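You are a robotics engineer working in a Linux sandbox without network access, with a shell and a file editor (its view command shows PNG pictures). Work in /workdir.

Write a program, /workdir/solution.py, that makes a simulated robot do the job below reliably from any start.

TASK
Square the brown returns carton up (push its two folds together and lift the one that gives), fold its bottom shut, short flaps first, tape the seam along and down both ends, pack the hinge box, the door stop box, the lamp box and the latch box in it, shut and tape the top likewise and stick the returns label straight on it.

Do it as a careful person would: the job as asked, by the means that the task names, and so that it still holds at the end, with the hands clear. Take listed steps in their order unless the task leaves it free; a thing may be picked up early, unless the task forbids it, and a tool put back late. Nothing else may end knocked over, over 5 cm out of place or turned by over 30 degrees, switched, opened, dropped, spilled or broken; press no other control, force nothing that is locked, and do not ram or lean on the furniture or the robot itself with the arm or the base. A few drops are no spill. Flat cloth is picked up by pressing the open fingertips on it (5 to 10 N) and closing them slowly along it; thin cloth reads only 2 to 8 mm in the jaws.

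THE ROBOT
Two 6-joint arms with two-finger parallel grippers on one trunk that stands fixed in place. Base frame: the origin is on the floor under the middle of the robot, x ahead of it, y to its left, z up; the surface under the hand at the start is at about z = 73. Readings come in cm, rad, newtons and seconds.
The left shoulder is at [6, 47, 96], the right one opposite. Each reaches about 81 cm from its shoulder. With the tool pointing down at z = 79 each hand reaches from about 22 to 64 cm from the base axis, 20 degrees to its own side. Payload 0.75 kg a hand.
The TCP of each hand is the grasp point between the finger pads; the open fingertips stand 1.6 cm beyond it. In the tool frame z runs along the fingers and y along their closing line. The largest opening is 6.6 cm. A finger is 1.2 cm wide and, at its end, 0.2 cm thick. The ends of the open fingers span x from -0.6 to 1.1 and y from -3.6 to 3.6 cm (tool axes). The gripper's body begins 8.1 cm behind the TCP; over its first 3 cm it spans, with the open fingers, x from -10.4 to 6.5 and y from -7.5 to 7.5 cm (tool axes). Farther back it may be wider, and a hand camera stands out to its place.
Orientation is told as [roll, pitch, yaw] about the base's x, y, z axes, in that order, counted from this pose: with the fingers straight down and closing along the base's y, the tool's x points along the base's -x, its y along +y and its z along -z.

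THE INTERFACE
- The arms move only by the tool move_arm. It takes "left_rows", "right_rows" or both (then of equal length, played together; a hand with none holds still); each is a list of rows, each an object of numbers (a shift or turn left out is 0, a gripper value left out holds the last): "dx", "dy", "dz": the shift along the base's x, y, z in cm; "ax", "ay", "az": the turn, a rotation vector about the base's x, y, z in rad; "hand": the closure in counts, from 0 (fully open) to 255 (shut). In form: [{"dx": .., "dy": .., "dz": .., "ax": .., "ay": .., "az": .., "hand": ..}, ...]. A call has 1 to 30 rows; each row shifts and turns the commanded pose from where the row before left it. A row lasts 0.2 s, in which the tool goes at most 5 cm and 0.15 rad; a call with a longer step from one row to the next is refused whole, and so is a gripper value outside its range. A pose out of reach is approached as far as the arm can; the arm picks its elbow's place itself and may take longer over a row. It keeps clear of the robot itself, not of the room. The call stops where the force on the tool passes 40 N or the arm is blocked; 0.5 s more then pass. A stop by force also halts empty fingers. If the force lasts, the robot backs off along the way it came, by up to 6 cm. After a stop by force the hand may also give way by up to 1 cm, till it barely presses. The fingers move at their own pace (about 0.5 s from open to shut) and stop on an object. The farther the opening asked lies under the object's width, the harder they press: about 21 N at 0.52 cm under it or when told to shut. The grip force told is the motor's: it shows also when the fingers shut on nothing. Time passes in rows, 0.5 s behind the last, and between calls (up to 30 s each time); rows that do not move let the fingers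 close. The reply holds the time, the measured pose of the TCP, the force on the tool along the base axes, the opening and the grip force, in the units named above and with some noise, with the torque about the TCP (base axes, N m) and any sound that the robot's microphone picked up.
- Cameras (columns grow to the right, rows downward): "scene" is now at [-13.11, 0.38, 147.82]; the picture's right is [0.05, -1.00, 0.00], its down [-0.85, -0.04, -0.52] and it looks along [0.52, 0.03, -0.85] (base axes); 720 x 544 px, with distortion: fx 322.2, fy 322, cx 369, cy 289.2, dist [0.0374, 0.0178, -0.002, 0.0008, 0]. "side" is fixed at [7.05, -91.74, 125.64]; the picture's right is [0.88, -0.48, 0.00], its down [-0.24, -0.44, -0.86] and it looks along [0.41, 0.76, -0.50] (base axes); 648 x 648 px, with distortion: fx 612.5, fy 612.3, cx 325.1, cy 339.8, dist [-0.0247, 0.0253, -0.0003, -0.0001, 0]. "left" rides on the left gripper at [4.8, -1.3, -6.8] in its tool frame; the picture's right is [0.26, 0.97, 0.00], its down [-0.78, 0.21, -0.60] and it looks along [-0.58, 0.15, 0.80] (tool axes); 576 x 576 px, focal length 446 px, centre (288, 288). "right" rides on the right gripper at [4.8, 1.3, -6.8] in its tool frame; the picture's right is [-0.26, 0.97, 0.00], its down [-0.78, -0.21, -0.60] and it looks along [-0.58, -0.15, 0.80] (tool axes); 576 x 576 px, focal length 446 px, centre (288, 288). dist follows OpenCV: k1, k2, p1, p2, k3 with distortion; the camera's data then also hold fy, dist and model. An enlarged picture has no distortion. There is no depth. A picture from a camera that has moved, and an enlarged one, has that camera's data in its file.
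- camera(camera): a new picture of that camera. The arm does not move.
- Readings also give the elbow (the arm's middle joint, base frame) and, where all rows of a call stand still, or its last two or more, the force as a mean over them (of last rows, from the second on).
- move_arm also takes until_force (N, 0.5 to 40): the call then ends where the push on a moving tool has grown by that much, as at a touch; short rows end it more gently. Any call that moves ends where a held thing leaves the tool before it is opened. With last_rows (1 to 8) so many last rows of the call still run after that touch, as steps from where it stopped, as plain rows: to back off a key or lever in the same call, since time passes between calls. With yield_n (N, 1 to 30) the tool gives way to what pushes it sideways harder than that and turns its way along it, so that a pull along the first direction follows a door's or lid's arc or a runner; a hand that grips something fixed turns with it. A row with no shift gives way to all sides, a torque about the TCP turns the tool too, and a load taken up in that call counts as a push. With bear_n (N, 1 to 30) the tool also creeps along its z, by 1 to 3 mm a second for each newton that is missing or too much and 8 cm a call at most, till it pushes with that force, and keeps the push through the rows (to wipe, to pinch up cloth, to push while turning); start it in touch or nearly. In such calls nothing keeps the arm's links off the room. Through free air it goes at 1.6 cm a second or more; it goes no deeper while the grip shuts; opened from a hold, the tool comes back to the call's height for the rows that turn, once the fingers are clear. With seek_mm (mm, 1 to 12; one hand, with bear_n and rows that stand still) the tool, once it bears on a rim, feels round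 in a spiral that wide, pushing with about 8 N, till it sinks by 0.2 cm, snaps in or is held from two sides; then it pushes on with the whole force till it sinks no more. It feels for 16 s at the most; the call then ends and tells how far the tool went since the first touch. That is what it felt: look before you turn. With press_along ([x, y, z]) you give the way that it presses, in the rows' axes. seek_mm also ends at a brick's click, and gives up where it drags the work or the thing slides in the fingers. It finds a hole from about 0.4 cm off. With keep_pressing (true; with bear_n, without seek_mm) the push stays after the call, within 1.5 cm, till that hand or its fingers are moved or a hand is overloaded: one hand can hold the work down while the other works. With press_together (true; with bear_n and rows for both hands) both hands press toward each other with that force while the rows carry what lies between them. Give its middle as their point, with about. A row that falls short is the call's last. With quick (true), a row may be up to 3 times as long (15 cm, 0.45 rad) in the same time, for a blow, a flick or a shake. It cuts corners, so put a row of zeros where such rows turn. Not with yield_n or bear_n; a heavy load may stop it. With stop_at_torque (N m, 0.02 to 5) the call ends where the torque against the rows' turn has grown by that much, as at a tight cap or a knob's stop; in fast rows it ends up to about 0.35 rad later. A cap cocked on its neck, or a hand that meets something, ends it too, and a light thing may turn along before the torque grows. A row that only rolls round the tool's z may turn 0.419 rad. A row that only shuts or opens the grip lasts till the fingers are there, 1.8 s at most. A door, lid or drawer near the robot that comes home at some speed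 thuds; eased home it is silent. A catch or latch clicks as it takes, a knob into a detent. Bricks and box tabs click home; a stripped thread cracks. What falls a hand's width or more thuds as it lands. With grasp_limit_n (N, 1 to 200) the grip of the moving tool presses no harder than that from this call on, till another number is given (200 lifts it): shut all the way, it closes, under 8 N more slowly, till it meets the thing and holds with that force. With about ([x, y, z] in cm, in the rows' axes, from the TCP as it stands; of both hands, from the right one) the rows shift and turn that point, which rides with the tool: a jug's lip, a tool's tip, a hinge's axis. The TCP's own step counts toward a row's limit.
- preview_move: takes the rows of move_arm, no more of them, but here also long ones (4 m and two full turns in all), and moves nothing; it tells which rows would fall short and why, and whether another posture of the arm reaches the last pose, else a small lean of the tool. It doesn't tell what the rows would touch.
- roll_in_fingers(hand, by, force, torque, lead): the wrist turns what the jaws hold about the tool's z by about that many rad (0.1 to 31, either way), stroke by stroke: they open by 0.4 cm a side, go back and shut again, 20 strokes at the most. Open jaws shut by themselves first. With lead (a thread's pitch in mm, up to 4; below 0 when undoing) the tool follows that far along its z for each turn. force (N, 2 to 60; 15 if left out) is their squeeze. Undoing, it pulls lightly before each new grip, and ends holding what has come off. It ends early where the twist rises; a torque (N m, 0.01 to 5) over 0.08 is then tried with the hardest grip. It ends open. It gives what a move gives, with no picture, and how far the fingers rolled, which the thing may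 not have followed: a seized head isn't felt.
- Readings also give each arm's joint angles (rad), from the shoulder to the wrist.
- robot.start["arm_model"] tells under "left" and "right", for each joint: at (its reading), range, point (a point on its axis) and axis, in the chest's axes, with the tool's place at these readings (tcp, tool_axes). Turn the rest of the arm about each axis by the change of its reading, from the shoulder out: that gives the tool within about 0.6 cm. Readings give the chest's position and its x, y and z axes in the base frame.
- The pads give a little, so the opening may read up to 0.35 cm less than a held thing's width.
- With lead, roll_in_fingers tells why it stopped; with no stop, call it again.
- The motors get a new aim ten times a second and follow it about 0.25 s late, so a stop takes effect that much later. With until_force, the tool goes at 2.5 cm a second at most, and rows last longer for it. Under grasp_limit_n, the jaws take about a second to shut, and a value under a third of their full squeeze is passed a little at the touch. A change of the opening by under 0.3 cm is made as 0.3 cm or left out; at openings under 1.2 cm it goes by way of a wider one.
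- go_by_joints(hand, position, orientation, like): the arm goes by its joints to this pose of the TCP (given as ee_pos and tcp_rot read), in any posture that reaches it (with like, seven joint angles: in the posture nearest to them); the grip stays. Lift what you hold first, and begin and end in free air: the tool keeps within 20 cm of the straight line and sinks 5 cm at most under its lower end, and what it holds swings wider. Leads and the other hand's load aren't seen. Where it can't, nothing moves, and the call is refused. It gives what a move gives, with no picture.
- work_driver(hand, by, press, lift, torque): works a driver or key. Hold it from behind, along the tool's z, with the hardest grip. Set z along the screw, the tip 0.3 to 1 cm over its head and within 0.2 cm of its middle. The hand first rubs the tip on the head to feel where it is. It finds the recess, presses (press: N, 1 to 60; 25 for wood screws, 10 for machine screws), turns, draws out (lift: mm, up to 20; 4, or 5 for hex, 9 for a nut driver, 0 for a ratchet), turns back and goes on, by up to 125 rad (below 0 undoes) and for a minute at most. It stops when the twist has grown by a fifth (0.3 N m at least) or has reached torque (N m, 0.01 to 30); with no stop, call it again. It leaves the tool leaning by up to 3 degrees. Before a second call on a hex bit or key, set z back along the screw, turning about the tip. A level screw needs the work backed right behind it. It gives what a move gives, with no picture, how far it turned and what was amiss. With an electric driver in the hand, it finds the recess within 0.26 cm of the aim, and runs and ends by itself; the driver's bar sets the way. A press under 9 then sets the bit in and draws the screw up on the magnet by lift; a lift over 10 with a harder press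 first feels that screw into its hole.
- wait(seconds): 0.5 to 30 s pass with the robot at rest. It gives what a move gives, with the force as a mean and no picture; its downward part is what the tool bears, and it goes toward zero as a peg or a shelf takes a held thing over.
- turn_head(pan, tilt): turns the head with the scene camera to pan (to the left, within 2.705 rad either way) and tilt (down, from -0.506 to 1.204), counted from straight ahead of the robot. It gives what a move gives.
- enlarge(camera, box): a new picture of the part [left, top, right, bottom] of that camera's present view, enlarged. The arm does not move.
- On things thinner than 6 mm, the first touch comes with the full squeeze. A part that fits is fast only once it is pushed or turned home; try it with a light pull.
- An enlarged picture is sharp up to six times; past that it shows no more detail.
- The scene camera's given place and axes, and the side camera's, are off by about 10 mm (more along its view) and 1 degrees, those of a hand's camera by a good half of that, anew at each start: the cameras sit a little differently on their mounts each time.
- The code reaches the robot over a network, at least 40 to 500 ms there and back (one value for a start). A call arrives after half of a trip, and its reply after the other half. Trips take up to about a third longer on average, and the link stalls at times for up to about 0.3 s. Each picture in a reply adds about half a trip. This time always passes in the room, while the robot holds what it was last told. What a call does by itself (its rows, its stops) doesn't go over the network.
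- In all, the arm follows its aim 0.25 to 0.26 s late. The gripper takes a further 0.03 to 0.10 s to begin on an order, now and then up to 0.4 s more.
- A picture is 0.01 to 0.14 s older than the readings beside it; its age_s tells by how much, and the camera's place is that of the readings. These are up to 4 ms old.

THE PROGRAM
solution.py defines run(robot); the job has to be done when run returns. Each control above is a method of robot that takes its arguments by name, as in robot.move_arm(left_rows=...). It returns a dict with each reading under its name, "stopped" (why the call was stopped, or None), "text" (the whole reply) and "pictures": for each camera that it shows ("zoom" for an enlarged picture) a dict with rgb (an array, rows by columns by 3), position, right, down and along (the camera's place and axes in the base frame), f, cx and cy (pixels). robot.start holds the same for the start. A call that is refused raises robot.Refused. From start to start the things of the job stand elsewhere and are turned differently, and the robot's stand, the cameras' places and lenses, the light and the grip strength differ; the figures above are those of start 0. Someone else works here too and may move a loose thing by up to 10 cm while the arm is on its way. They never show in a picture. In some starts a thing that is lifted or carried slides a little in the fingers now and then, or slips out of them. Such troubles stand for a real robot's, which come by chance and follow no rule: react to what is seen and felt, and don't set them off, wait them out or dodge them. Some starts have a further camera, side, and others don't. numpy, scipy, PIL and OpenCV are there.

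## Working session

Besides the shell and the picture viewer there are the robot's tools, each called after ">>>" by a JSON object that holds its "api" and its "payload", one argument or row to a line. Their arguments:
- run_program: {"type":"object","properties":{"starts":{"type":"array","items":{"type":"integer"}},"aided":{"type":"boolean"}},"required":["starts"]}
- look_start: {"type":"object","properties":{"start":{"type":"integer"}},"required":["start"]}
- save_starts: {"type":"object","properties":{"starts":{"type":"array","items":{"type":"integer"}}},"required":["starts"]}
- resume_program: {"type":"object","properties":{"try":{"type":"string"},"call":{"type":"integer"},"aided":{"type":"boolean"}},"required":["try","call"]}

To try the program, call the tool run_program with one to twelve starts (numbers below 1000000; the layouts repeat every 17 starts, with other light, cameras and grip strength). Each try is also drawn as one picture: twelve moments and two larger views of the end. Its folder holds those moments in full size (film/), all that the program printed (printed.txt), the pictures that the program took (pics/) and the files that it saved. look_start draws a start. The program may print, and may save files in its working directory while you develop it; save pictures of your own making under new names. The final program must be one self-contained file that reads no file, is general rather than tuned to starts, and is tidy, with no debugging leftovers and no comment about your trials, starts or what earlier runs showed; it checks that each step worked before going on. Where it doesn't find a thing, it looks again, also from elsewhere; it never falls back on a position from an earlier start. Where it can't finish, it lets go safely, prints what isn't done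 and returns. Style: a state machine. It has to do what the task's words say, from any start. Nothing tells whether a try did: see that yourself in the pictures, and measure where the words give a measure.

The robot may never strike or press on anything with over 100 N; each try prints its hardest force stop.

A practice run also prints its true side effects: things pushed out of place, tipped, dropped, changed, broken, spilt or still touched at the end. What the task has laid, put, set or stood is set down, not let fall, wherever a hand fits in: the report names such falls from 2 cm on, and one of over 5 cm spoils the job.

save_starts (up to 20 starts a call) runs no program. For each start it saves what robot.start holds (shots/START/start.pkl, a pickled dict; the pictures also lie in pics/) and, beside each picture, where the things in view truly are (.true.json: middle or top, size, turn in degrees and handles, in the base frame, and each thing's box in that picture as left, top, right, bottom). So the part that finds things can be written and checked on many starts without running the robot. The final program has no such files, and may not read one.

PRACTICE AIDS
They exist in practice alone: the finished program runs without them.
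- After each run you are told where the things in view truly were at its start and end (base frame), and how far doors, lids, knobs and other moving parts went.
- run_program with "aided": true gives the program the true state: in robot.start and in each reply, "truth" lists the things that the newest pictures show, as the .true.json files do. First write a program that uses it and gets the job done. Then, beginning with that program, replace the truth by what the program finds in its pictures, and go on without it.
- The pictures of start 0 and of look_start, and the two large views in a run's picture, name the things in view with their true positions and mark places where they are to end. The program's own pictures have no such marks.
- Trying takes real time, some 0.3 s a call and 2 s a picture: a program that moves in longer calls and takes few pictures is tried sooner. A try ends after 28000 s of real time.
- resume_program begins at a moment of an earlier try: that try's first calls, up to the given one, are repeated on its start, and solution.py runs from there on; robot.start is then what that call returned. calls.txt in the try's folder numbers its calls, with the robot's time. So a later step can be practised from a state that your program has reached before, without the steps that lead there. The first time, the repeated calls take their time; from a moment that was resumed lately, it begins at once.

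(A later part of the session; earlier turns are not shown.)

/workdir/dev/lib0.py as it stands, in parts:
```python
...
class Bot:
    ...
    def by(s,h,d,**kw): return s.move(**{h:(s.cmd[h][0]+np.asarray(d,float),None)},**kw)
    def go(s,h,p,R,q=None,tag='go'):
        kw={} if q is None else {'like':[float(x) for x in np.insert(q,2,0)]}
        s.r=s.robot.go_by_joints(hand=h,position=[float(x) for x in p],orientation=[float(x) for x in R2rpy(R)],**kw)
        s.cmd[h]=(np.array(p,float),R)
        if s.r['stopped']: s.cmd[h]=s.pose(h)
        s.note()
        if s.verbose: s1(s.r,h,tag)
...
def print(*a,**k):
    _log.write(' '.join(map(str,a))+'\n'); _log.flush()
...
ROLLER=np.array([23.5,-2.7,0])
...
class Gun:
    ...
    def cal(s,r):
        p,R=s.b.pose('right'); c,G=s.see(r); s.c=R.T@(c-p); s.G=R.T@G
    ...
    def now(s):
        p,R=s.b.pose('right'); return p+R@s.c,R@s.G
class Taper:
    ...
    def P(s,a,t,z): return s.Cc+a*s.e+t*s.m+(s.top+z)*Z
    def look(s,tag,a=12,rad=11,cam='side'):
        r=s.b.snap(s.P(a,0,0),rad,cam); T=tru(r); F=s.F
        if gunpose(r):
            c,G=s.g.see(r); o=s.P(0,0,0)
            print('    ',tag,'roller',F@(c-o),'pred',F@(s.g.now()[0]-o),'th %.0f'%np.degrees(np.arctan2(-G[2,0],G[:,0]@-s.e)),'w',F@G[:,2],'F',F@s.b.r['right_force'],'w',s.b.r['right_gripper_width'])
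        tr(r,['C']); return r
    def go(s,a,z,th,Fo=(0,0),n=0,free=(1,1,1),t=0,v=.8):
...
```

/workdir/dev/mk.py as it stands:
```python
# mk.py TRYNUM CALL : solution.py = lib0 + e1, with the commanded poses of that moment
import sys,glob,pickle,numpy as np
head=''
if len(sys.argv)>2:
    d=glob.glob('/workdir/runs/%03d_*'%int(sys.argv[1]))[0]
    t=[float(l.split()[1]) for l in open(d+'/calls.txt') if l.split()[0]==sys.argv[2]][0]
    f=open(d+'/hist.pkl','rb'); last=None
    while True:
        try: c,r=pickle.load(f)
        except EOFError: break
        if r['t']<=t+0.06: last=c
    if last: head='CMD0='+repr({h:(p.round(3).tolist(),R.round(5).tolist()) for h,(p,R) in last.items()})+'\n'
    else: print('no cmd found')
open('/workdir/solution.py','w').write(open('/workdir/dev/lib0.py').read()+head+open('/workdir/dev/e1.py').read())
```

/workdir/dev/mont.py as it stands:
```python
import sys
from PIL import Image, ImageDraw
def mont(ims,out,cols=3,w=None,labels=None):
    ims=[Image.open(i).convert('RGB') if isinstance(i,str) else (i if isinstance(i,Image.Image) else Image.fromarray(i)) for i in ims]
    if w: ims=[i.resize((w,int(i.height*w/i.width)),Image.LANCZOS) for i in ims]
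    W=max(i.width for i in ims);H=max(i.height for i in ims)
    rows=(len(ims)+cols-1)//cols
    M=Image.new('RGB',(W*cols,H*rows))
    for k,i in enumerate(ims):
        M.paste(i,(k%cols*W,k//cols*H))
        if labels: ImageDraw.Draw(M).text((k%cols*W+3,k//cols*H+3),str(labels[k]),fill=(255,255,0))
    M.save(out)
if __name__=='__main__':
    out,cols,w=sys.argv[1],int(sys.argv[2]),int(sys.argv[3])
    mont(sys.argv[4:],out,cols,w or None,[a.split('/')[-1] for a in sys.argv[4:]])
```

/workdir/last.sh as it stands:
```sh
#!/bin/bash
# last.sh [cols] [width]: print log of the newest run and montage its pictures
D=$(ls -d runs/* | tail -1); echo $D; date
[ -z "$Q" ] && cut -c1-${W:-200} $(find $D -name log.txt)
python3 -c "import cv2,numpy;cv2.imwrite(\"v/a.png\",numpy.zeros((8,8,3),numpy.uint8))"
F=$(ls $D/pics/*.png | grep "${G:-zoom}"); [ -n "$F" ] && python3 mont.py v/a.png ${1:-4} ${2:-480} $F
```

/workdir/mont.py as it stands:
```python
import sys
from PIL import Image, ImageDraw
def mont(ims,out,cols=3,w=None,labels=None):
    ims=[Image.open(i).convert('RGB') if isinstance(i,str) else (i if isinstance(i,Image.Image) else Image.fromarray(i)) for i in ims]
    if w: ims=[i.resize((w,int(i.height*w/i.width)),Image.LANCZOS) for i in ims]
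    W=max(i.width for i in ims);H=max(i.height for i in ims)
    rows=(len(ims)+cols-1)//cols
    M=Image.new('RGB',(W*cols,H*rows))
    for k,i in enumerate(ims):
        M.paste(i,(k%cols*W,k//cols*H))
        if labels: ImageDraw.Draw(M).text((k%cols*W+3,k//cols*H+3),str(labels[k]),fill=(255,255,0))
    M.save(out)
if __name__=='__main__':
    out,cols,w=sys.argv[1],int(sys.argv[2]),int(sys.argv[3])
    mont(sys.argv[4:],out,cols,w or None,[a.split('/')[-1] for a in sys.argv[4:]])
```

>>> {"api": "resume_program", "payload": {
  "try": "046_start14",
  "call": 219,
  "aided": true
}}

```text
start 14: the program ran to its end; ended at 255 s after 28 calls; force stops 0; side effects: returns gun is still touched; picture: runs/047_start14/film.png
truly, at the start (base frame, cm): brown returns carton middle [42.0, -11.8, 73.2], turned -90.0 degrees; hinge box middle [32.9, 24.1, 74.9], turned -95.0 degrees; brown returns carton inside top [37.5, -11.8, 81.8], turned -90.0 degrees; door stop box middle [31.9, 13.9, 75.4], turned -95.0 degrees; lamp box middle [40.7, 23.3, 76.3], turned -95.0 degrees; latch box middle [39.9, 13.1, 75.1], turned -95.0 degrees; returns label middle [51.9, 15.7, 80.5], turned -90.0 degrees; brown returns carton left bottom flap middle [33.0, -8.3, 73.9], turned to 0.0 degrees (shut 90.0, open 0.0); brown returns carton front bottom flap middle [32.6, -11.8, 73.2], turned to 0.0 degrees (shut 90.0, open 0.0); brown returns carton left wall middle [42.0, -8.3, 73.9], turned to 2.0 degrees (shut 90.0, open 0.0); brown returns carton back bottom flap middle [32.6, -28.8, 74.2], turned to 0.0 degrees (shut 90.0, open 0.0); brown returns carton back wall middle [42.0, -28.8, 74.2], turned to 178.0 degrees (shut 90.0, open 0.0); brown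 returns carton left top flap middle [51.0, -8.3, 73.9], turned to 0.0 degrees (shut 90.0, open 0.0); brown returns carton front top flap middle [51.4, -11.8, 73.2], turned to 0.0 degrees (shut 90.0, open 0.0); brown returns carton right bottom flap middle [33.0, -32.3, 73.5], turned to -0.0 degrees (shut 90.0, open 0.0); spares tray middle [36.4, 18.5, 73.6], turned -95.0 degrees
truly, at the end (base frame, cm): brown returns carton middle [27.9, -27.5, 86.6], turned -73.0 degrees; hinge box middle [32.9, 24.1, 74.9], turned -95.0 degrees; brown returns carton inside top [36.2, -25.0, 91.1], turned -73.0 degrees; door stop box middle [31.9, 13.9, 75.4], turned -95.0 degrees; lamp box middle [40.7, 23.3, 76.3], turned -95.0 degrees; latch box middle [39.9, 13.1, 75.1], turned -95.0 degrees; returns label middle [51.9, 15.7, 80.5], turned -90.0 degrees; blue tape gun middle [35.4, -23.6, 101.9], turned 112.0 degrees; brown returns carton back bottom flap middle [40.3, -23.6, 91.7], turned to 90.3 degrees (shut 90.0, open 0.0); brown returns carton front bottom flap middle [32.0, -26.3, 91.7], turned to 90.3 degrees (shut 90.0, open 0.0); brown returns carton left bottom flap middle [33.9, -17.4, 91.3], turned to 90.0 degrees (shut 90.0, open 0.0); brown returns carton right bottom flap middle [38.4, -32.5, 91.3], turned to 90.0 degrees (shut 90.0, open 0.0); brown returns carton back wall middle [44.4, -22.3, 86.6], turned to 89.3 degrees (shut 90.0, open 0.0); brown returns carton left wall middle [32.7, -13.2, 86.6], turned to 90.7 degrees (shut 90.0, open 0.0); brown returns carton right wall middle [39.7, -36.6, 86.6], turned to 90.7 degrees (shut 90.0, open 0.0); brown returns carton front top flap middle [28.0, -27.5, 77.3], turned to 2.1 degrees (shut 90.0, open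 0.0)
truly, parts that move: brown returns carton left bottom flap turns from 90 (shut) to 0 (open) degrees: 0 at the start, 0 to 90 on the way, 90 at the end; brown returns carton front bottom flap turns from 90 (shut) to 0 (open) degrees: 0 at the start, 0 to 90.3 on the way, 90.3 at the end; brown returns carton left wall turns from 90 (shut) to 0 (open) degrees: 2 at the start, 2 to 90.7 on the way, 90.7 at the end; brown returns carton back bottom flap turns from 90 (shut) to 0 (open) degrees: 0 at the start, 0 to 90.3 on the way, 90.3 at the end; brown returns carton back wall turns from 90 (shut) to 0 (open) degrees: 178 at the start, 89.3 to 178 on the way, 89.3 at the end; brown returns carton left top flap turns from 90 (shut) to 0 (open) degrees: 0 at the start, -1 to 0 on the way, -1 at the end; brown returns carton front top flap turns from 90 (shut) to 0 (open) degrees: 0 at the start, 0 to 5.3 on the way, 2.1 at the end; brown returns carton right bottom flap turns from 90 (shut) to 0 (open) degrees: -0 at the start, -0 to 90.1 on the way, 90 at the end
```

```bash
cd /workdir; W=230 ./last.sh 4 480 | grep -v "^ t="
```

```text
runs/047_start14
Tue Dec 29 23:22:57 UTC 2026
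     left gone roller [2.5  0.52 4.37] pred [2.5  0.49 4.44] th 68 w [-0.02 -1.   -0.  ] F [ 0.27  0.55 -7.2 ] w 2.18
   T Bb:90 Bw:89 C:[28.1, -27.5, 86.6] y-73.0 t90 z[81.6, 91.7]  Fb:90 Lb:90 Lw:91 Rb:90 Rw:91
     air roller [-3.28  0.95  5.82] pred [-3.39  0.67  5.83] th 51 w [-0.   -1.   -0.03] F [ 2.35  3.99 -2.2 ] w 2.18
   T Bb:90 Bw:89 C:[28.1, -27.5, 86.6] y-73.0 t90 z[81.6, 91.7]  Fb:90 Lb:90 Lw:91 Rb:90 Rw:91
    ! -17 5 50 ['right hand out of reach, approached as far as the arm can: row 12 (row 12: joint 6 at its end (1 is at the shoulder); short by 0.8 cm and 0.0 rad)', 'heard: snap']
     air roller [-11.7    0.55   5.75] pred [-11.92   0.56   6.07] th 51 w [ 0.02 -1.   -0.03] F [ 0.55 -0.59 -0.9 ] w 2.18
   T Bb:90 Bw:89 C:[28.1, -27.5, 86.6] y-73.0 t90 z[81.6, 91.7]  Fb:90 Lb:90 Lw:91 Rb:90 Rw:91
    ! -17 2.5 50 ['right hand out of reach, approached as far as the arm can: row 4 (row 4: joint 6 at its end (1 is at the shoulder); short by 0.7 cm and 0.017 rad)']
     down roller [-13.83   0.73   3.  ] pred [-14.     0.45   3.24] th 50 w [-0.01 -1.   -0.02] F [ 1.9   0.05 -1.2 ] w 2.18
   T Bb:90 Bw:89 C:[28.1, -27.5, 86.6] y-73.0 t90 z[81.6, 91.7]  Fb:90 Lb:90 Lw:91 Rb:90 Rw:91
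     down roller [-14.     0.28   1.9 ] pred [-14.22   0.24   2.15] th 51 w [ 0.02 -1.   -0.04] F [-0.58  0.49  0.4 ] w 2.18
   T Bb:90 Bw:89 C:[28.1, -27.5, 86.6] y-73.0 t90 z[81.6, 91.7]  Fb:90 Ft:2 Lb:90 Lw:91 Rb:90 Rw:91
     down roller [-14.02   0.55   1.26] pred [-14.19   0.41   1.39] th 50 w [ 0.01 -1.   -0.03] F [ 1.57  0.36 -0.4 ] w 2.18
   T Bb:90 Bw:89 C:[28.1, -27.5, 86.6] y-73.0 t90 z[81.6, 91.7]  Fb:90 Ft:2 Lb:90 Lw:91 Rb:90 Rw:91
     down roller [-14.19   0.58   0.94] pred [-14.36   0.52   1.12] th 50 w [ 0.01 -1.   -0.03] F [0.93 0.66 1.6 ] w 2.18
   T Bb:90 Bw:89 C:[28.1, -27.5, 86.6] y-73.0 t90 z[81.6, 91.7]  Fb:90 Ft:2 Lb:90 Lw:91 Rb:90 Rw:91
     down roller [-14.17   0.97   1.04] pred [-14.44   1.2    1.16] th 49 w [-0.01 -1.   -0.02] F [0.71 1.67 6.3 ] w 2.18
   T Bb:90 Bw:89 C:[28.1, -27.5, 86.6] y-73.0 t90 z[81.6, 91.7]  Fb:90 Ft:2 Lb:90 Lw:91 Rb:90 Rw:91
     down roller [-14.32   0.63   1.17] pred [-14.48   1.87   1.11] th 48 w [ 0.02 -1.   -0.  ] F [ 0.48 -0.14 11.5 ] w 2.18
   T Bb:90 Bw:89 C:[28.0, -27.5, 86.6] y-73.0 t90 z[81.6, 91.7]  Fb:90 Ft:2 Lb:90 Lw:91 Rb:90 Rw:91
    ! -17 6 50 ['right hand out of reach, approached as far as the arm can: row 8 (row 8: joint 6 at its end (1 is at the shoulder); short by 0.7 cm and 0.0 rad)']
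     up roller [-13.9   -0.86   1.84] pred [-14.19  -0.25   2.09] th 51 w [ 0.04 -1.    0.03] F [-3.25 -0.38 -7.5 ] w 2.18
   T Bb:90 Bw:89 C:[27.9, -27.5, 86.6] y-73.0 t90 z[81.6, 91.7]  Fb:90 Ft:2 Lb:90 Lw:91 Rb:90 Rw:91
     up roller [-13.9   -0.86   1.84] pred [-14.19  -0.25   2.09] th 51 w [ 0.04 -1.    0.03] F [-3.25 -0.38 -7.5 ] w 2.18
   T Bb:90 Bw:89 C:[27.9, -27.5, 86.6] y-73.0 t90 z[81.6, 91.7]  Fb:90 Ft:2 Lb:90 Lw:91 Rb:90 Rw:91
```

View /workdir/v/a.png

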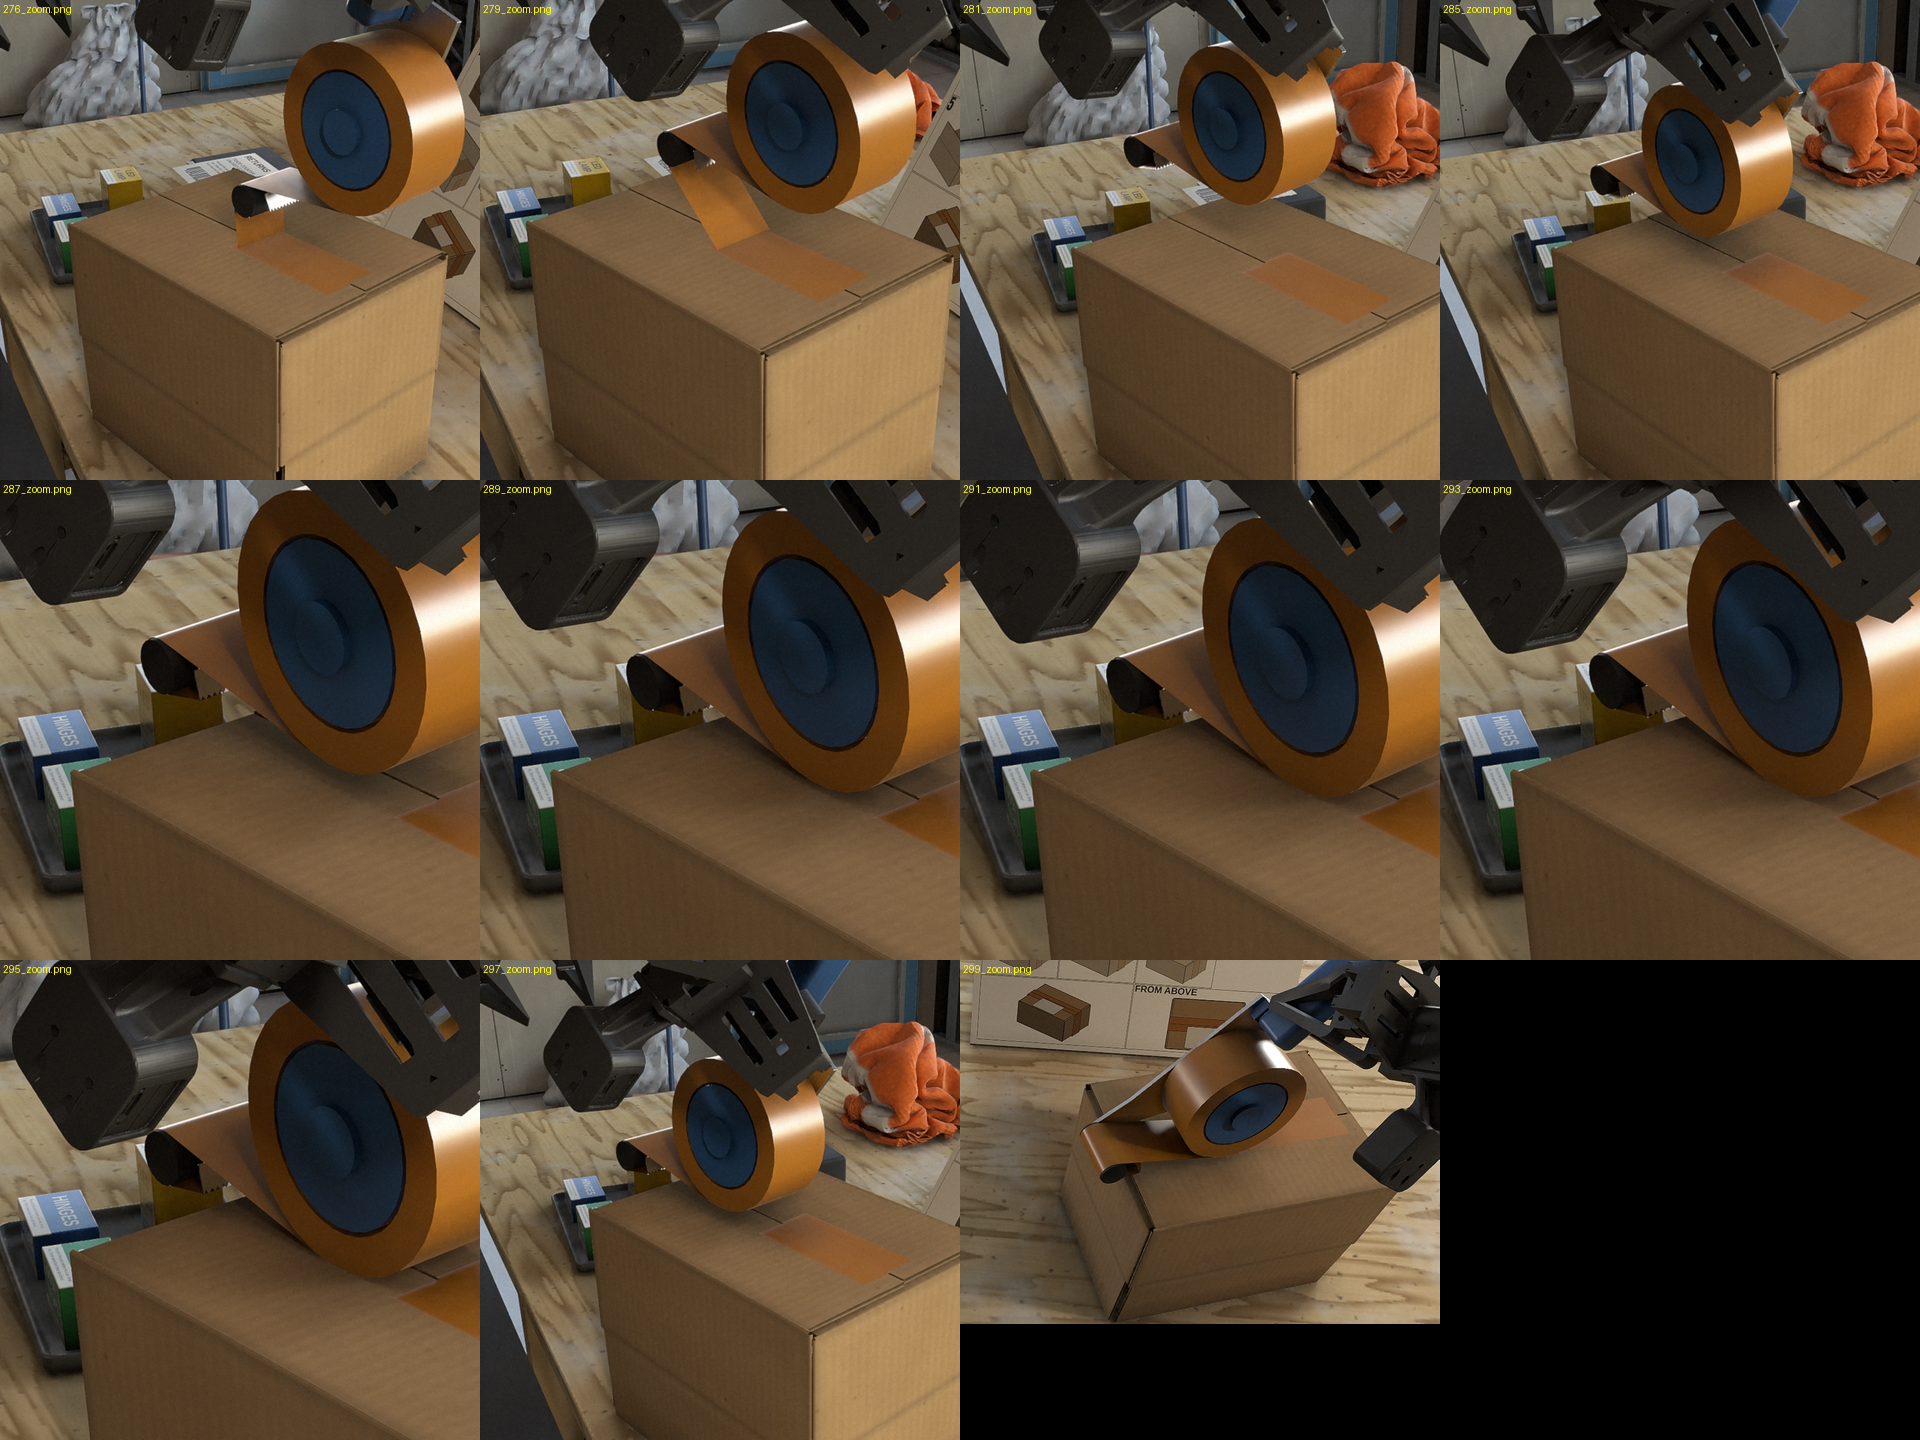

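```bash
cd /workdir
cat > dev/e1.py <<'E'
def run(robot):
    b=Bot(robot); t=Taper(b)
    t.go(15.5,-5,70,n=2); t.g.cal(t.look('near')); t.go(14,-5,70,n=2); t.g.cal(t.look('near'))
    for f in(0,2,4):
        t.go(13.3,-5,70,(f,0),n=1,free=(0,1,1)); t.look('touch%d'%f)
    t.go(13.3,-2.5,70,(4,0),n=1,free=(0,1,1)); t.look('up')
    t.go(13.3,0,70,(3,0),n=1,free=(0,1,1)); t.look('up')
    t.go(13,1.2,70,(2,0),n=1,free=(0,1,1)); t.go(12,1.4,70,(1,2),n=1,free=(0,1,0)); t.look('corner')
    t.go(9,1.2,70,(1,5),n=1,free=(1,1,0)); t.look('top',10)
    t.go(8,3,70); t.go(4,3,68); t.look('hop',8); t.go(4,1.2,68,(0,5),n=1,free=(1,1,0)); t.look('hop',8)
    for th in (60,55,50,45):
        t.go(4,1.2,th,(0,5)); t.look('cut',8)
    t.go(4,5,55); t.look('lift',8)
E
python3 dev/mk.py 43 193
```

```text
(no output)
```

>>> {"api": "resume_program", "payload": {
  "try": "043_start14",
  "call": 193,
  "aided": true
}}

```text
start 14: the program ran to its end; ended at 246 s after 50 calls; force stops 0; side effects: returns carton back bottom is still touched; returns carton front bottom is still touched; returns gun is still touched; picture: runs/048_start14/film.png
truly, at the start (base frame, cm): brown returns carton middle [42.0, -11.8, 73.2], turned -90.0 degrees; hinge box middle [32.9, 24.1, 74.9], turned -95.0 degrees; brown returns carton inside top [37.5, -11.8, 81.8], turned -90.0 degrees; door stop box middle [31.9, 13.9, 75.4], turned -95.0 degrees; lamp box middle [40.7, 23.3, 76.3], turned -95.0 degrees; latch box middle [39.9, 13.1, 75.1], turned -95.0 degrees; returns label middle [51.9, 15.7, 80.5], turned -90.0 degrees; brown returns carton left bottom flap middle [33.0, -8.3, 73.9], turned to 0.0 degrees (shut 90.0, open 0.0); brown returns carton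 front bottom flap middle [32.6, -11.8, 73.2], turned to 0.0 degrees (shut 90.0, open 0.0); brown returns carton left wall middle [42.0, -8.3, 73.9], turned to 2.0 degrees (shut 90.0, open 0.0); brown returns carton back bottom flap middle [32.6, -28.8, 74.2], turned to 0.0 degrees (shut 90.0, open 0.0); brown returns carton back wall middle [42.0, -28.8, 74.2], turned to 178.0 degrees (shut 90.0, open 0.0); brown returns carton left top flap middle [51.0, -8.3, 73.9], turned to 0.0 degrees (shut 90.0, open 0.0); brown returns carton front top flap middle [51.4, -11.8, 73.2], turned to 0.0 degrees (shut 90.0, open 0.0); brown returns carton right bottom flap middle [33.0, -32.3, 73.5], turned to -0.0 degrees (shut 90.0, open 0.0); spares tray middle [36.4, 18.5, 73.6], turned -95.0 degrees
truly, at the end (base frame, cm): brown returns carton middle [27.6, -27.6, 86.6], turned -73.0 degrees; hinge box middle [32.9, 24.1, 74.9], turned -95.0 degrees; brown returns carton inside top [35.9, -25.1, 91.1], turned -73.0 degrees; door stop box middle [31.9, 13.9, 75.4], turned -95.0 degrees; lamp box middle [40.7, 23.3, 76.3], turned -95.0 degrees; latch box middle [39.9, 13.1, 75.1], turned -95.0 degrees; returns label middle [51.9, 15.7, 80.5], turned -90.0 degrees; brown returns carton left bottom flap middle [33.6, -17.4, 91.3], turned to 90.0 degrees (shut 90.0, open 0.0); blue tape gun middle [40.3, -39.9, 105.5], turned 108.0 degrees; brown returns carton left wall middle [32.4, -13.3, 86.6], turned to 90.6 degrees (shut 90.0, open 0.0); brown returns carton back bottom flap middle [40.0, -23.6, 91.8], turned to 88.9 degrees (shut 90.0, open 0.0); brown returns carton front bottom flap middle [31.7, -26.3, 91.7], turned to 90.3 degrees (shut 90.0, open 0.0); brown returns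 carton back wall middle [44.1, -22.4, 86.6], turned to 89.4 degrees (shut 90.0, open 0.0); brown returns carton right bottom flap middle [38.1, -32.5, 91.3], turned to 90.0 degrees (shut 90.0, open 0.0); brown returns carton left top flap middle [32.3, -13.2, 77.6], turned to -1.0 degrees (shut 90.0, open 0.0); brown returns carton front top flap middle [28.0, -27.4, 77.3], turned to 5.2 degrees (shut 90.0, open 0.0)
truly, parts that move: brown returns carton left bottom flap turns from 90 (shut) to 0 (open) degrees: 0 at the start, 0 to 90 on the way, 90 at the end; brown returns carton front bottom flap turns from 90 (shut) to 0 (open) degrees: 0 at the start, 0 to 90.3 on the way, 90.3 at the end; brown returns carton left wall turns from 90 (shut) to 0 (open) degrees: 2 at the start, 2 to 90.7 on the way, 90.6 at the end; brown returns carton back bottom flap turns from 90 (shut) to 0 (open) degrees: 0 at the start, 0 to 88.9 on the way, 88.9 at the end; brown returns carton back wall turns from 90 (shut) to 0 (open) degrees: 178 at the start, 89.3 to 178 on the way, 89.4 at the end; brown returns carton left top flap turns from 90 (shut) to 0 (open) degrees: 0 at the start, -1 to 0 on the way, -1 at the end; brown returns carton front top flap turns from 90 (shut) to 0 (open) degrees: 0 at the start, 0 to 5.3 on the way, 5.2 at the end; brown returns carton right bottom flap turns from 90 (shut) to 0 (open) degrees: -0 at the start, -0 to 90 on the way, 90 at the end
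```

```bash
cd /workdir; W=230 ./last.sh 4 480 | grep -v "^ t=\|^   T"
```

```text
runs/048_start14
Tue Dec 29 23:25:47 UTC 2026
     near roller [15.12 -0.3  -5.06] pred [15.21 -0.12 -5.03] th 69 w [ 0.02 -1.    0.  ] F [-0.53  1.   -4.7 ] w 2.18
     near roller [14.15 -0.13 -5.09] pred [13.97 -0.07 -5.03] th 71 w [ 0.01 -1.    0.  ] F [ 4.37  6.51 -3.4 ] w 2.18
     touch0 roller [14.03 -0.1  -5.12] pred [14.02 -0.08 -5.02] th 71 w [-0.01 -1.    0.  ] F [ 2.07  1.67 -3.4 ] w 2.18
    ! 13.3 -5 70 ['heard: rip']
     touch2 roller [14.07 -0.05 -5.05] pred [13.73 -0.14 -4.84] th 71 w [-0.02 -1.   -0.  ] F [ 2.42 -1.67 -2.3 ] w 2.18
     touch4 roller [14.01 -0.08 -5.42] pred [13.2   0.07 -4.87] th 72 w [ 0.01 -1.    0.  ] F [ 4.86  0.52 -1.8 ] w 2.23
    ! 13.3 -2.5 70 ['heard: rip']
     up roller [13.98 -0.2  -3.24] pred [12.9  -0.07 -2.52] th 73 w [ 0.02 -1.    0.  ] F [ 5.34  0.06 -7.4 ] w 2.25
     up roller [14.07 -0.29 -0.73] pred [12.91 -0.11  0.02] th 74 w [ 0.02 -1.    0.  ] F [ 4.12  0.84 -8.4 ] w 2.25
    ! 13 1.2 70 ['heard: rip']
     corner roller [11.9  -0.1   1.38] pred [11.7  -0.    1.72] th 71 w [ 0.01 -1.    0.  ] F [ 0.32  3.14 -3.4 ] w 2.18
    ! 9 1.2 70 ['heard: rip']
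     top roller [ 8.79 -0.34  1.32] pred [8.94 0.05 1.54] th 70 w [ 0.02 -1.    0.  ] F [3.04 4.2  1.4 ] w 2.18
     hop roller [ 4.18 -0.    3.15] pred [4.22 0.35 3.54] th 69 w [ 0. -1.  0.] F [1.96 5.47 0.  ] w 2.18
    ! 4 1.2 68 ['heard: rip']
     hop roller [ 3.73 -0.52  1.3 ] pred [ 3.99 -0.01  1.54] th 68 w [ 0.02 -1.    0.  ] F [0.13 2.15 2.3 ] w 2.18
     cut roller [ 3.98 -0.24  1.25] pred [ 4.33 -0.08  1.31] th 61 w [ 0.01 -1.    0.  ] F [ 0.46  1.53 -0.1 ] w 2.18
     cut roller [ 4.18 -0.2   1.2 ] pred [ 4.42 -0.1   1.17] th 56 w [ 0.01 -1.    0.  ] F [-0.96  0.29  0.2 ] w 2.18
     cut roller [ 4.35 -0.14  1.1 ] pred [ 4.54 -0.09  1.11] th 52 w [ 0.03 -1.   -0.02] F [-0.48  1.19  0.5 ] w 2.18
     cut roller [4.3  0.03 1.12] pred [ 4.46 -0.03  1.02] th 47 w [ 0.02 -1.   -0.02] F [-0.77  0.55 -0.5 ] w 2.18
     lift roller [ 3.51 -0.26  5.05] pred [ 3.84 -0.03  4.93] th 53 w [ 0.01 -1.    0.02] F [ 1.63  0.55 -7.7 ] w 2.18
```

View /workdir/v/a.png

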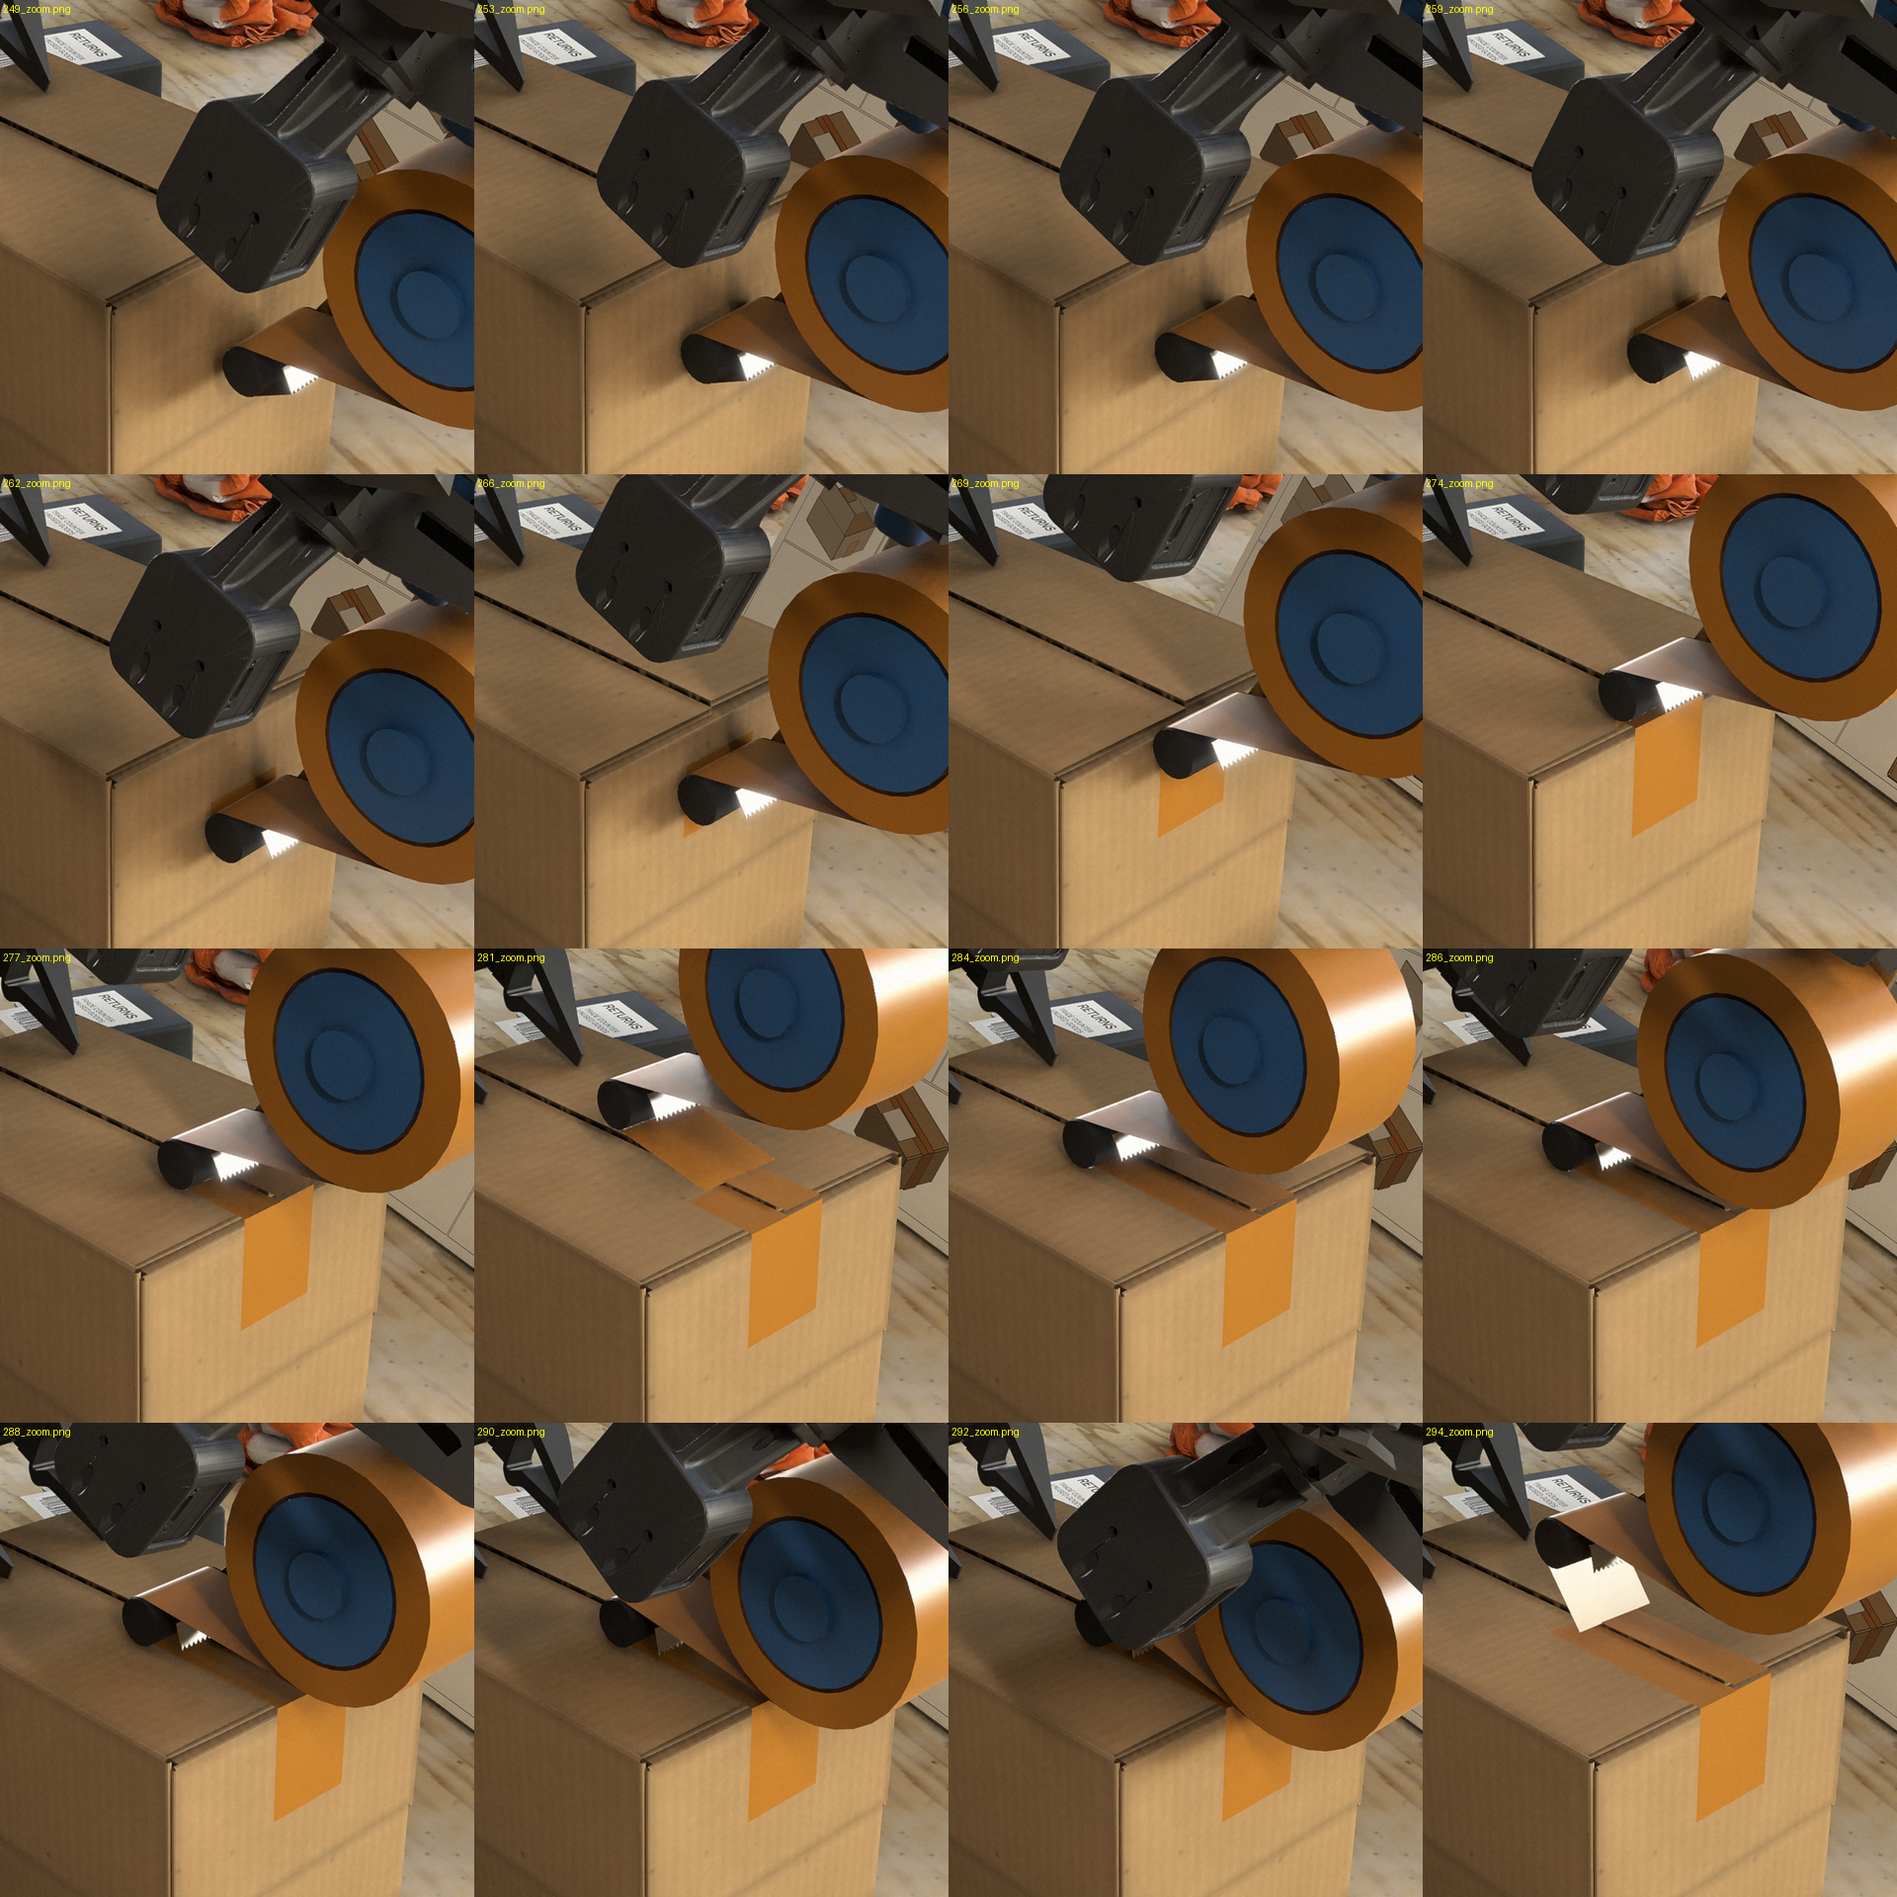

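```bash
cd /workdir
tail -3 runs/048_start14/calls.txt; cat > dev/e1.py <<'E'
def run(robot):
    b=Bot(robot); t=Taper(b)
    b.by('left',[0,0,10]); b.by('left',[-5,25,3]); t.look('left gone',0,18)
    t.go(3,3,50,n=1)
    for s,z in((2,2),(1,2),(0,2),(-1.5,2),(-3,2),(-4.5,2),(-6,2),(-8,2)):
        t.go(s,z,50); print(s,z,t.F@(t.g.now()[0]-t.P(0,0,0)),t.F@b.r['right_force'])
        if 'snap' in b.r['text']: break
    t.look('snap',0,12)
    t.go(-3,3,56,n=1); t.go(-3,1.2,56,(0,5),n=1,free=(1,1,0)); t.look('second',0,12)
    t.go(0,1.2,58,(0,5),n=1,free=(1,1,0)); t.go(0,3,58); t.look('backward',0,12)
    t.go(0,6,58); t.go(0,8,58); t.go(0,10,58); t.go(0,12,58); t.go(0,14,58); t.look('up',0,12); t.look('up',0,12,'scene')
E
python3 dev/mk.py 48 242
```

```text
241 243.1 s enlarge
242 245.7 s move_arm
243 245.8 s enlarge
```

>>> {"api": "resume_program", "payload": {
  "try": "048_start14",
  "call": 242,
  "aided": true
}}

```text
start 14: the program ran to its end; ended at 275 s after 34 calls; force stops 0; side effects: returns gun is still touched; picture: runs/049_start14/film.png
truly, at the start (base frame, cm): brown returns carton middle [42.0, -11.8, 73.2], turned -90.0 degrees; hinge box middle [32.9, 24.1, 74.9], turned -95.0 degrees; brown returns carton inside top [37.5, -11.8, 81.8], turned -90.0 degrees; door stop box middle [31.9, 13.9, 75.4], turned -95.0 degrees; lamp box middle [40.7, 23.3, 76.3], turned -95.0 degrees; latch box middle [39.9, 13.1, 75.1], turned -95.0 degrees; returns label middle [51.9, 15.7, 80.5], turned -90.0 degrees; brown returns carton left bottom flap middle [33.0, -8.3, 73.9], turned to 0.0 degrees (shut 90.0, open 0.0); brown returns carton front bottom flap middle [32.6, -11.8, 73.2], turned to 0.0 degrees (shut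 90.0, open 0.0); brown returns carton left wall middle [42.0, -8.3, 73.9], turned to 2.0 degrees (shut 90.0, open 0.0); brown returns carton back bottom flap middle [32.6, -28.8, 74.2], turned to 0.0 degrees (shut 90.0, open 0.0); brown returns carton back wall middle [42.0, -28.8, 74.2], turned to 178.0 degrees (shut 90.0, open 0.0); brown returns carton left top flap middle [51.0, -8.3, 73.9], turned to 0.0 degrees (shut 90.0, open 0.0); brown returns carton front top flap middle [51.4, -11.8, 73.2], turned to 0.0 degrees (shut 90.0, open 0.0); brown returns carton right bottom flap middle [33.0, -32.3, 73.5], turned to -0.0 degrees (shut 90.0, open 0.0); spares tray middle [36.4, 18.5, 73.6], turned -95.0 degrees
truly, at the end (base frame, cm): brown returns carton middle [27.6, -27.6, 86.6], turned -73.0 degrees; hinge box middle [32.9, 24.1, 74.9], turned -95.0 degrees; brown returns carton inside top [35.9, -25.1, 91.1], turned -73.0 degrees; door stop box middle [31.9, 13.9, 75.4], turned -95.0 degrees; lamp box middle [40.7, 23.3, 76.3], turned -95.0 degrees; latch box middle [39.9, 13.1, 75.1], turned -95.0 degrees; returns label middle [51.9, 15.7, 80.5], turned -90.0 degrees; blue tape gun middle [39.5, -36.1, 115.3], turned 107.0 degrees; brown returns carton left wall middle [32.4, -13.3, 86.6], turned to 90.6 degrees (shut 90.0, open 0.0); brown returns carton left bottom flap middle [33.7, -17.4, 91.3], turned to 90.0 degrees (shut 90.0, open 0.0); brown returns carton right bottom flap middle [38.1, -32.5, 91.3], turned to 90.0 degrees (shut 90.0, open 0.0); brown returns carton back bottom flap middle [40.0, -23.6, 91.8], turned to 88.9 degrees (shut 90.0, open 0.0); brown returns carton front bottom flap middle [31.7, -26.3, 91.7], turned to 90.3 degrees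 (shut 90.0, open 0.0); spares tray middle [36.4, 18.5, 73.6], turned -95.0 degrees; brown returns carton left top flap middle [32.4, -13.2, 77.7], turned to -1.0 degrees (shut 90.0, open 0.0); brown returns carton right wall middle [39.4, -36.6, 86.6], turned to 90.6 degrees (shut 90.0, open 0.0)
truly, parts that move: brown returns carton left bottom flap turns from 90 (shut) to 0 (open) degrees: 0 at the start, 0 to 90 on the way, 90 at the end; brown returns carton front bottom flap turns from 90 (shut) to 0 (open) degrees: 0 at the start, 0 to 90.3 on the way, 90.3 at the end; brown returns carton left wall turns from 90 (shut) to 0 (open) degrees: 2 at the start, 2 to 90.7 on the way, 90.6 at the end; brown returns carton back bottom flap turns from 90 (shut) to 0 (open) degrees: 0 at the start, 0 to 88.9 on the way, 88.9 at the end; brown returns carton back wall turns from 90 (shut) to 0 (open) degrees: 178 at the start, 89.4 to 178 on the way, 89.4 at the end; brown returns carton left top flap turns from 90 (shut) to 0 (open) degrees: 0 at the start, -1 to 0 on the way, -1 at the end; brown returns carton front top flap turns from 90 (shut) to 0 (open) degrees: 0 at the start, 0 to 5.3 on the way, 2.2 at the end; brown returns carton right bottom flap turns from 90 (shut) to 0 (open) degrees: -0 at the start, -0 to 90 on the way, 90 at the end
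```

```bash
cd /workdir; W=230 ./last.sh 3 520 | grep -v "^ t="
```

```text
runs/049_start14
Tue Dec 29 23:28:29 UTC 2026
     left gone roller [ 3.55 -0.07  5.1 ] pred [ 3.54 -0.18  5.14] th 54 w [-0.01 -1.    0.02] F [ 1.51  0.17 -7.2 ] w 2.18
   T Bb:89 Bw:89 C:[27.6, -27.6, 86.6] y-73.0 t90 z[81.6, 91.7]  Fb:90 Lb:90 Lw:91 Rb:90 Rw:91
2 2 [ 2.17 -0.03  2.1 ] [ 2.53  3.2  -2.  ]
1 2 [1.37 0.16 1.89] [ 4.08  5.56 -3.7 ]
0 2 [0.3  0.01 1.94] [ 3.22  4.77 -3.8 ]
-1.5 2 [-1.24  0.11  1.87] [ 3.4   6.08 -3.7 ]
-3 2 [-2.77 -0.01  1.95] [ 3.07  5.65 -2.8 ]
-4.5 2 [-4.23 -0.01  1.86] [ 3.07  5.65 -3.9 ]
-6 2 [-5.72  0.14  1.79] [ 2.34  6.71 -3.7 ]
    ! -8 2 50 ['heard: snap']
-8 2 [-7.89  0.02  1.8 ] [ 1.67  5.87 -3.8 ]
     snap roller [-7.69  0.04  1.45] pred [-7.89  0.02  1.8 ] th 51 w [ 0. -1. -0.] F [ 1.67  5.87 -3.8 ] w 2.18
   T Bb:89 Bw:89 C:[27.6, -27.6, 86.6] y-73.0 t90 z[81.6, 91.7]  Fb:90 Lb:90 Lw:91 Rb:90 Rt:1 Rw:91
    ! -3 3 56 ['heard: rip']
     second roller [-2.65  0.22  1.26] pred [-2.75  0.17  1.44] th 57 w [-0.01 -1.   -0.  ] F [1.06 0.41 2.2 ] w 2.18
   T Bb:89 Bw:89 C:[27.6, -27.6, 86.6] y-73.0 t90 z[81.6, 91.7]  Fb:90 Lb:90 Lw:91 Rb:90 Rt:1 Rw:91
    ! 0 1.2 58 ['heard: rip']
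     backward roller [-0.07  0.1   2.86] pred [ 0.03 -0.01  2.94] th 57 w [-0.01 -1.    0.02] F [-1.36 -0.01 -9.  ] w 2.18
   T Bb:89 Bw:89 C:[27.6, -27.6, 86.6] y-73.0 t90 z[81.6, 91.7]  Fb:90 Lb:90 Lw:91 Rb:90 Rt:1 Rw:91
    ! 0 12 58 ['heard: snap']
     up roller [ 0.35  0.24 13.92] pred [ 0.27  0.33 14.19] th 58 w [ 0. -1. -0.] F [-1.92 -3.6  -9.9 ] w 2.18
   T Bb:89 C:[27.6, -27.6, 86.6] y-73.0 t90 z[81.6, 91.7]  Fb:90 Lb:90 Lt:-1 Lw:91 Rb:90 Rw:91
     up roller [ 0.35  0.24 13.92] pred [ 0.27  0.33 14.19] th 58 w [ 0. -1. -0.] F [-1.92 -3.6  -9.9 ] w 2.18
   T Bb:89 C:[27.6, -27.6, 86.6] y-73.0 t90 z[81.6, 91.7]  Fb:90 Lb:90 Lt:-1 Lw:91 Rb:90 Rw:91
```

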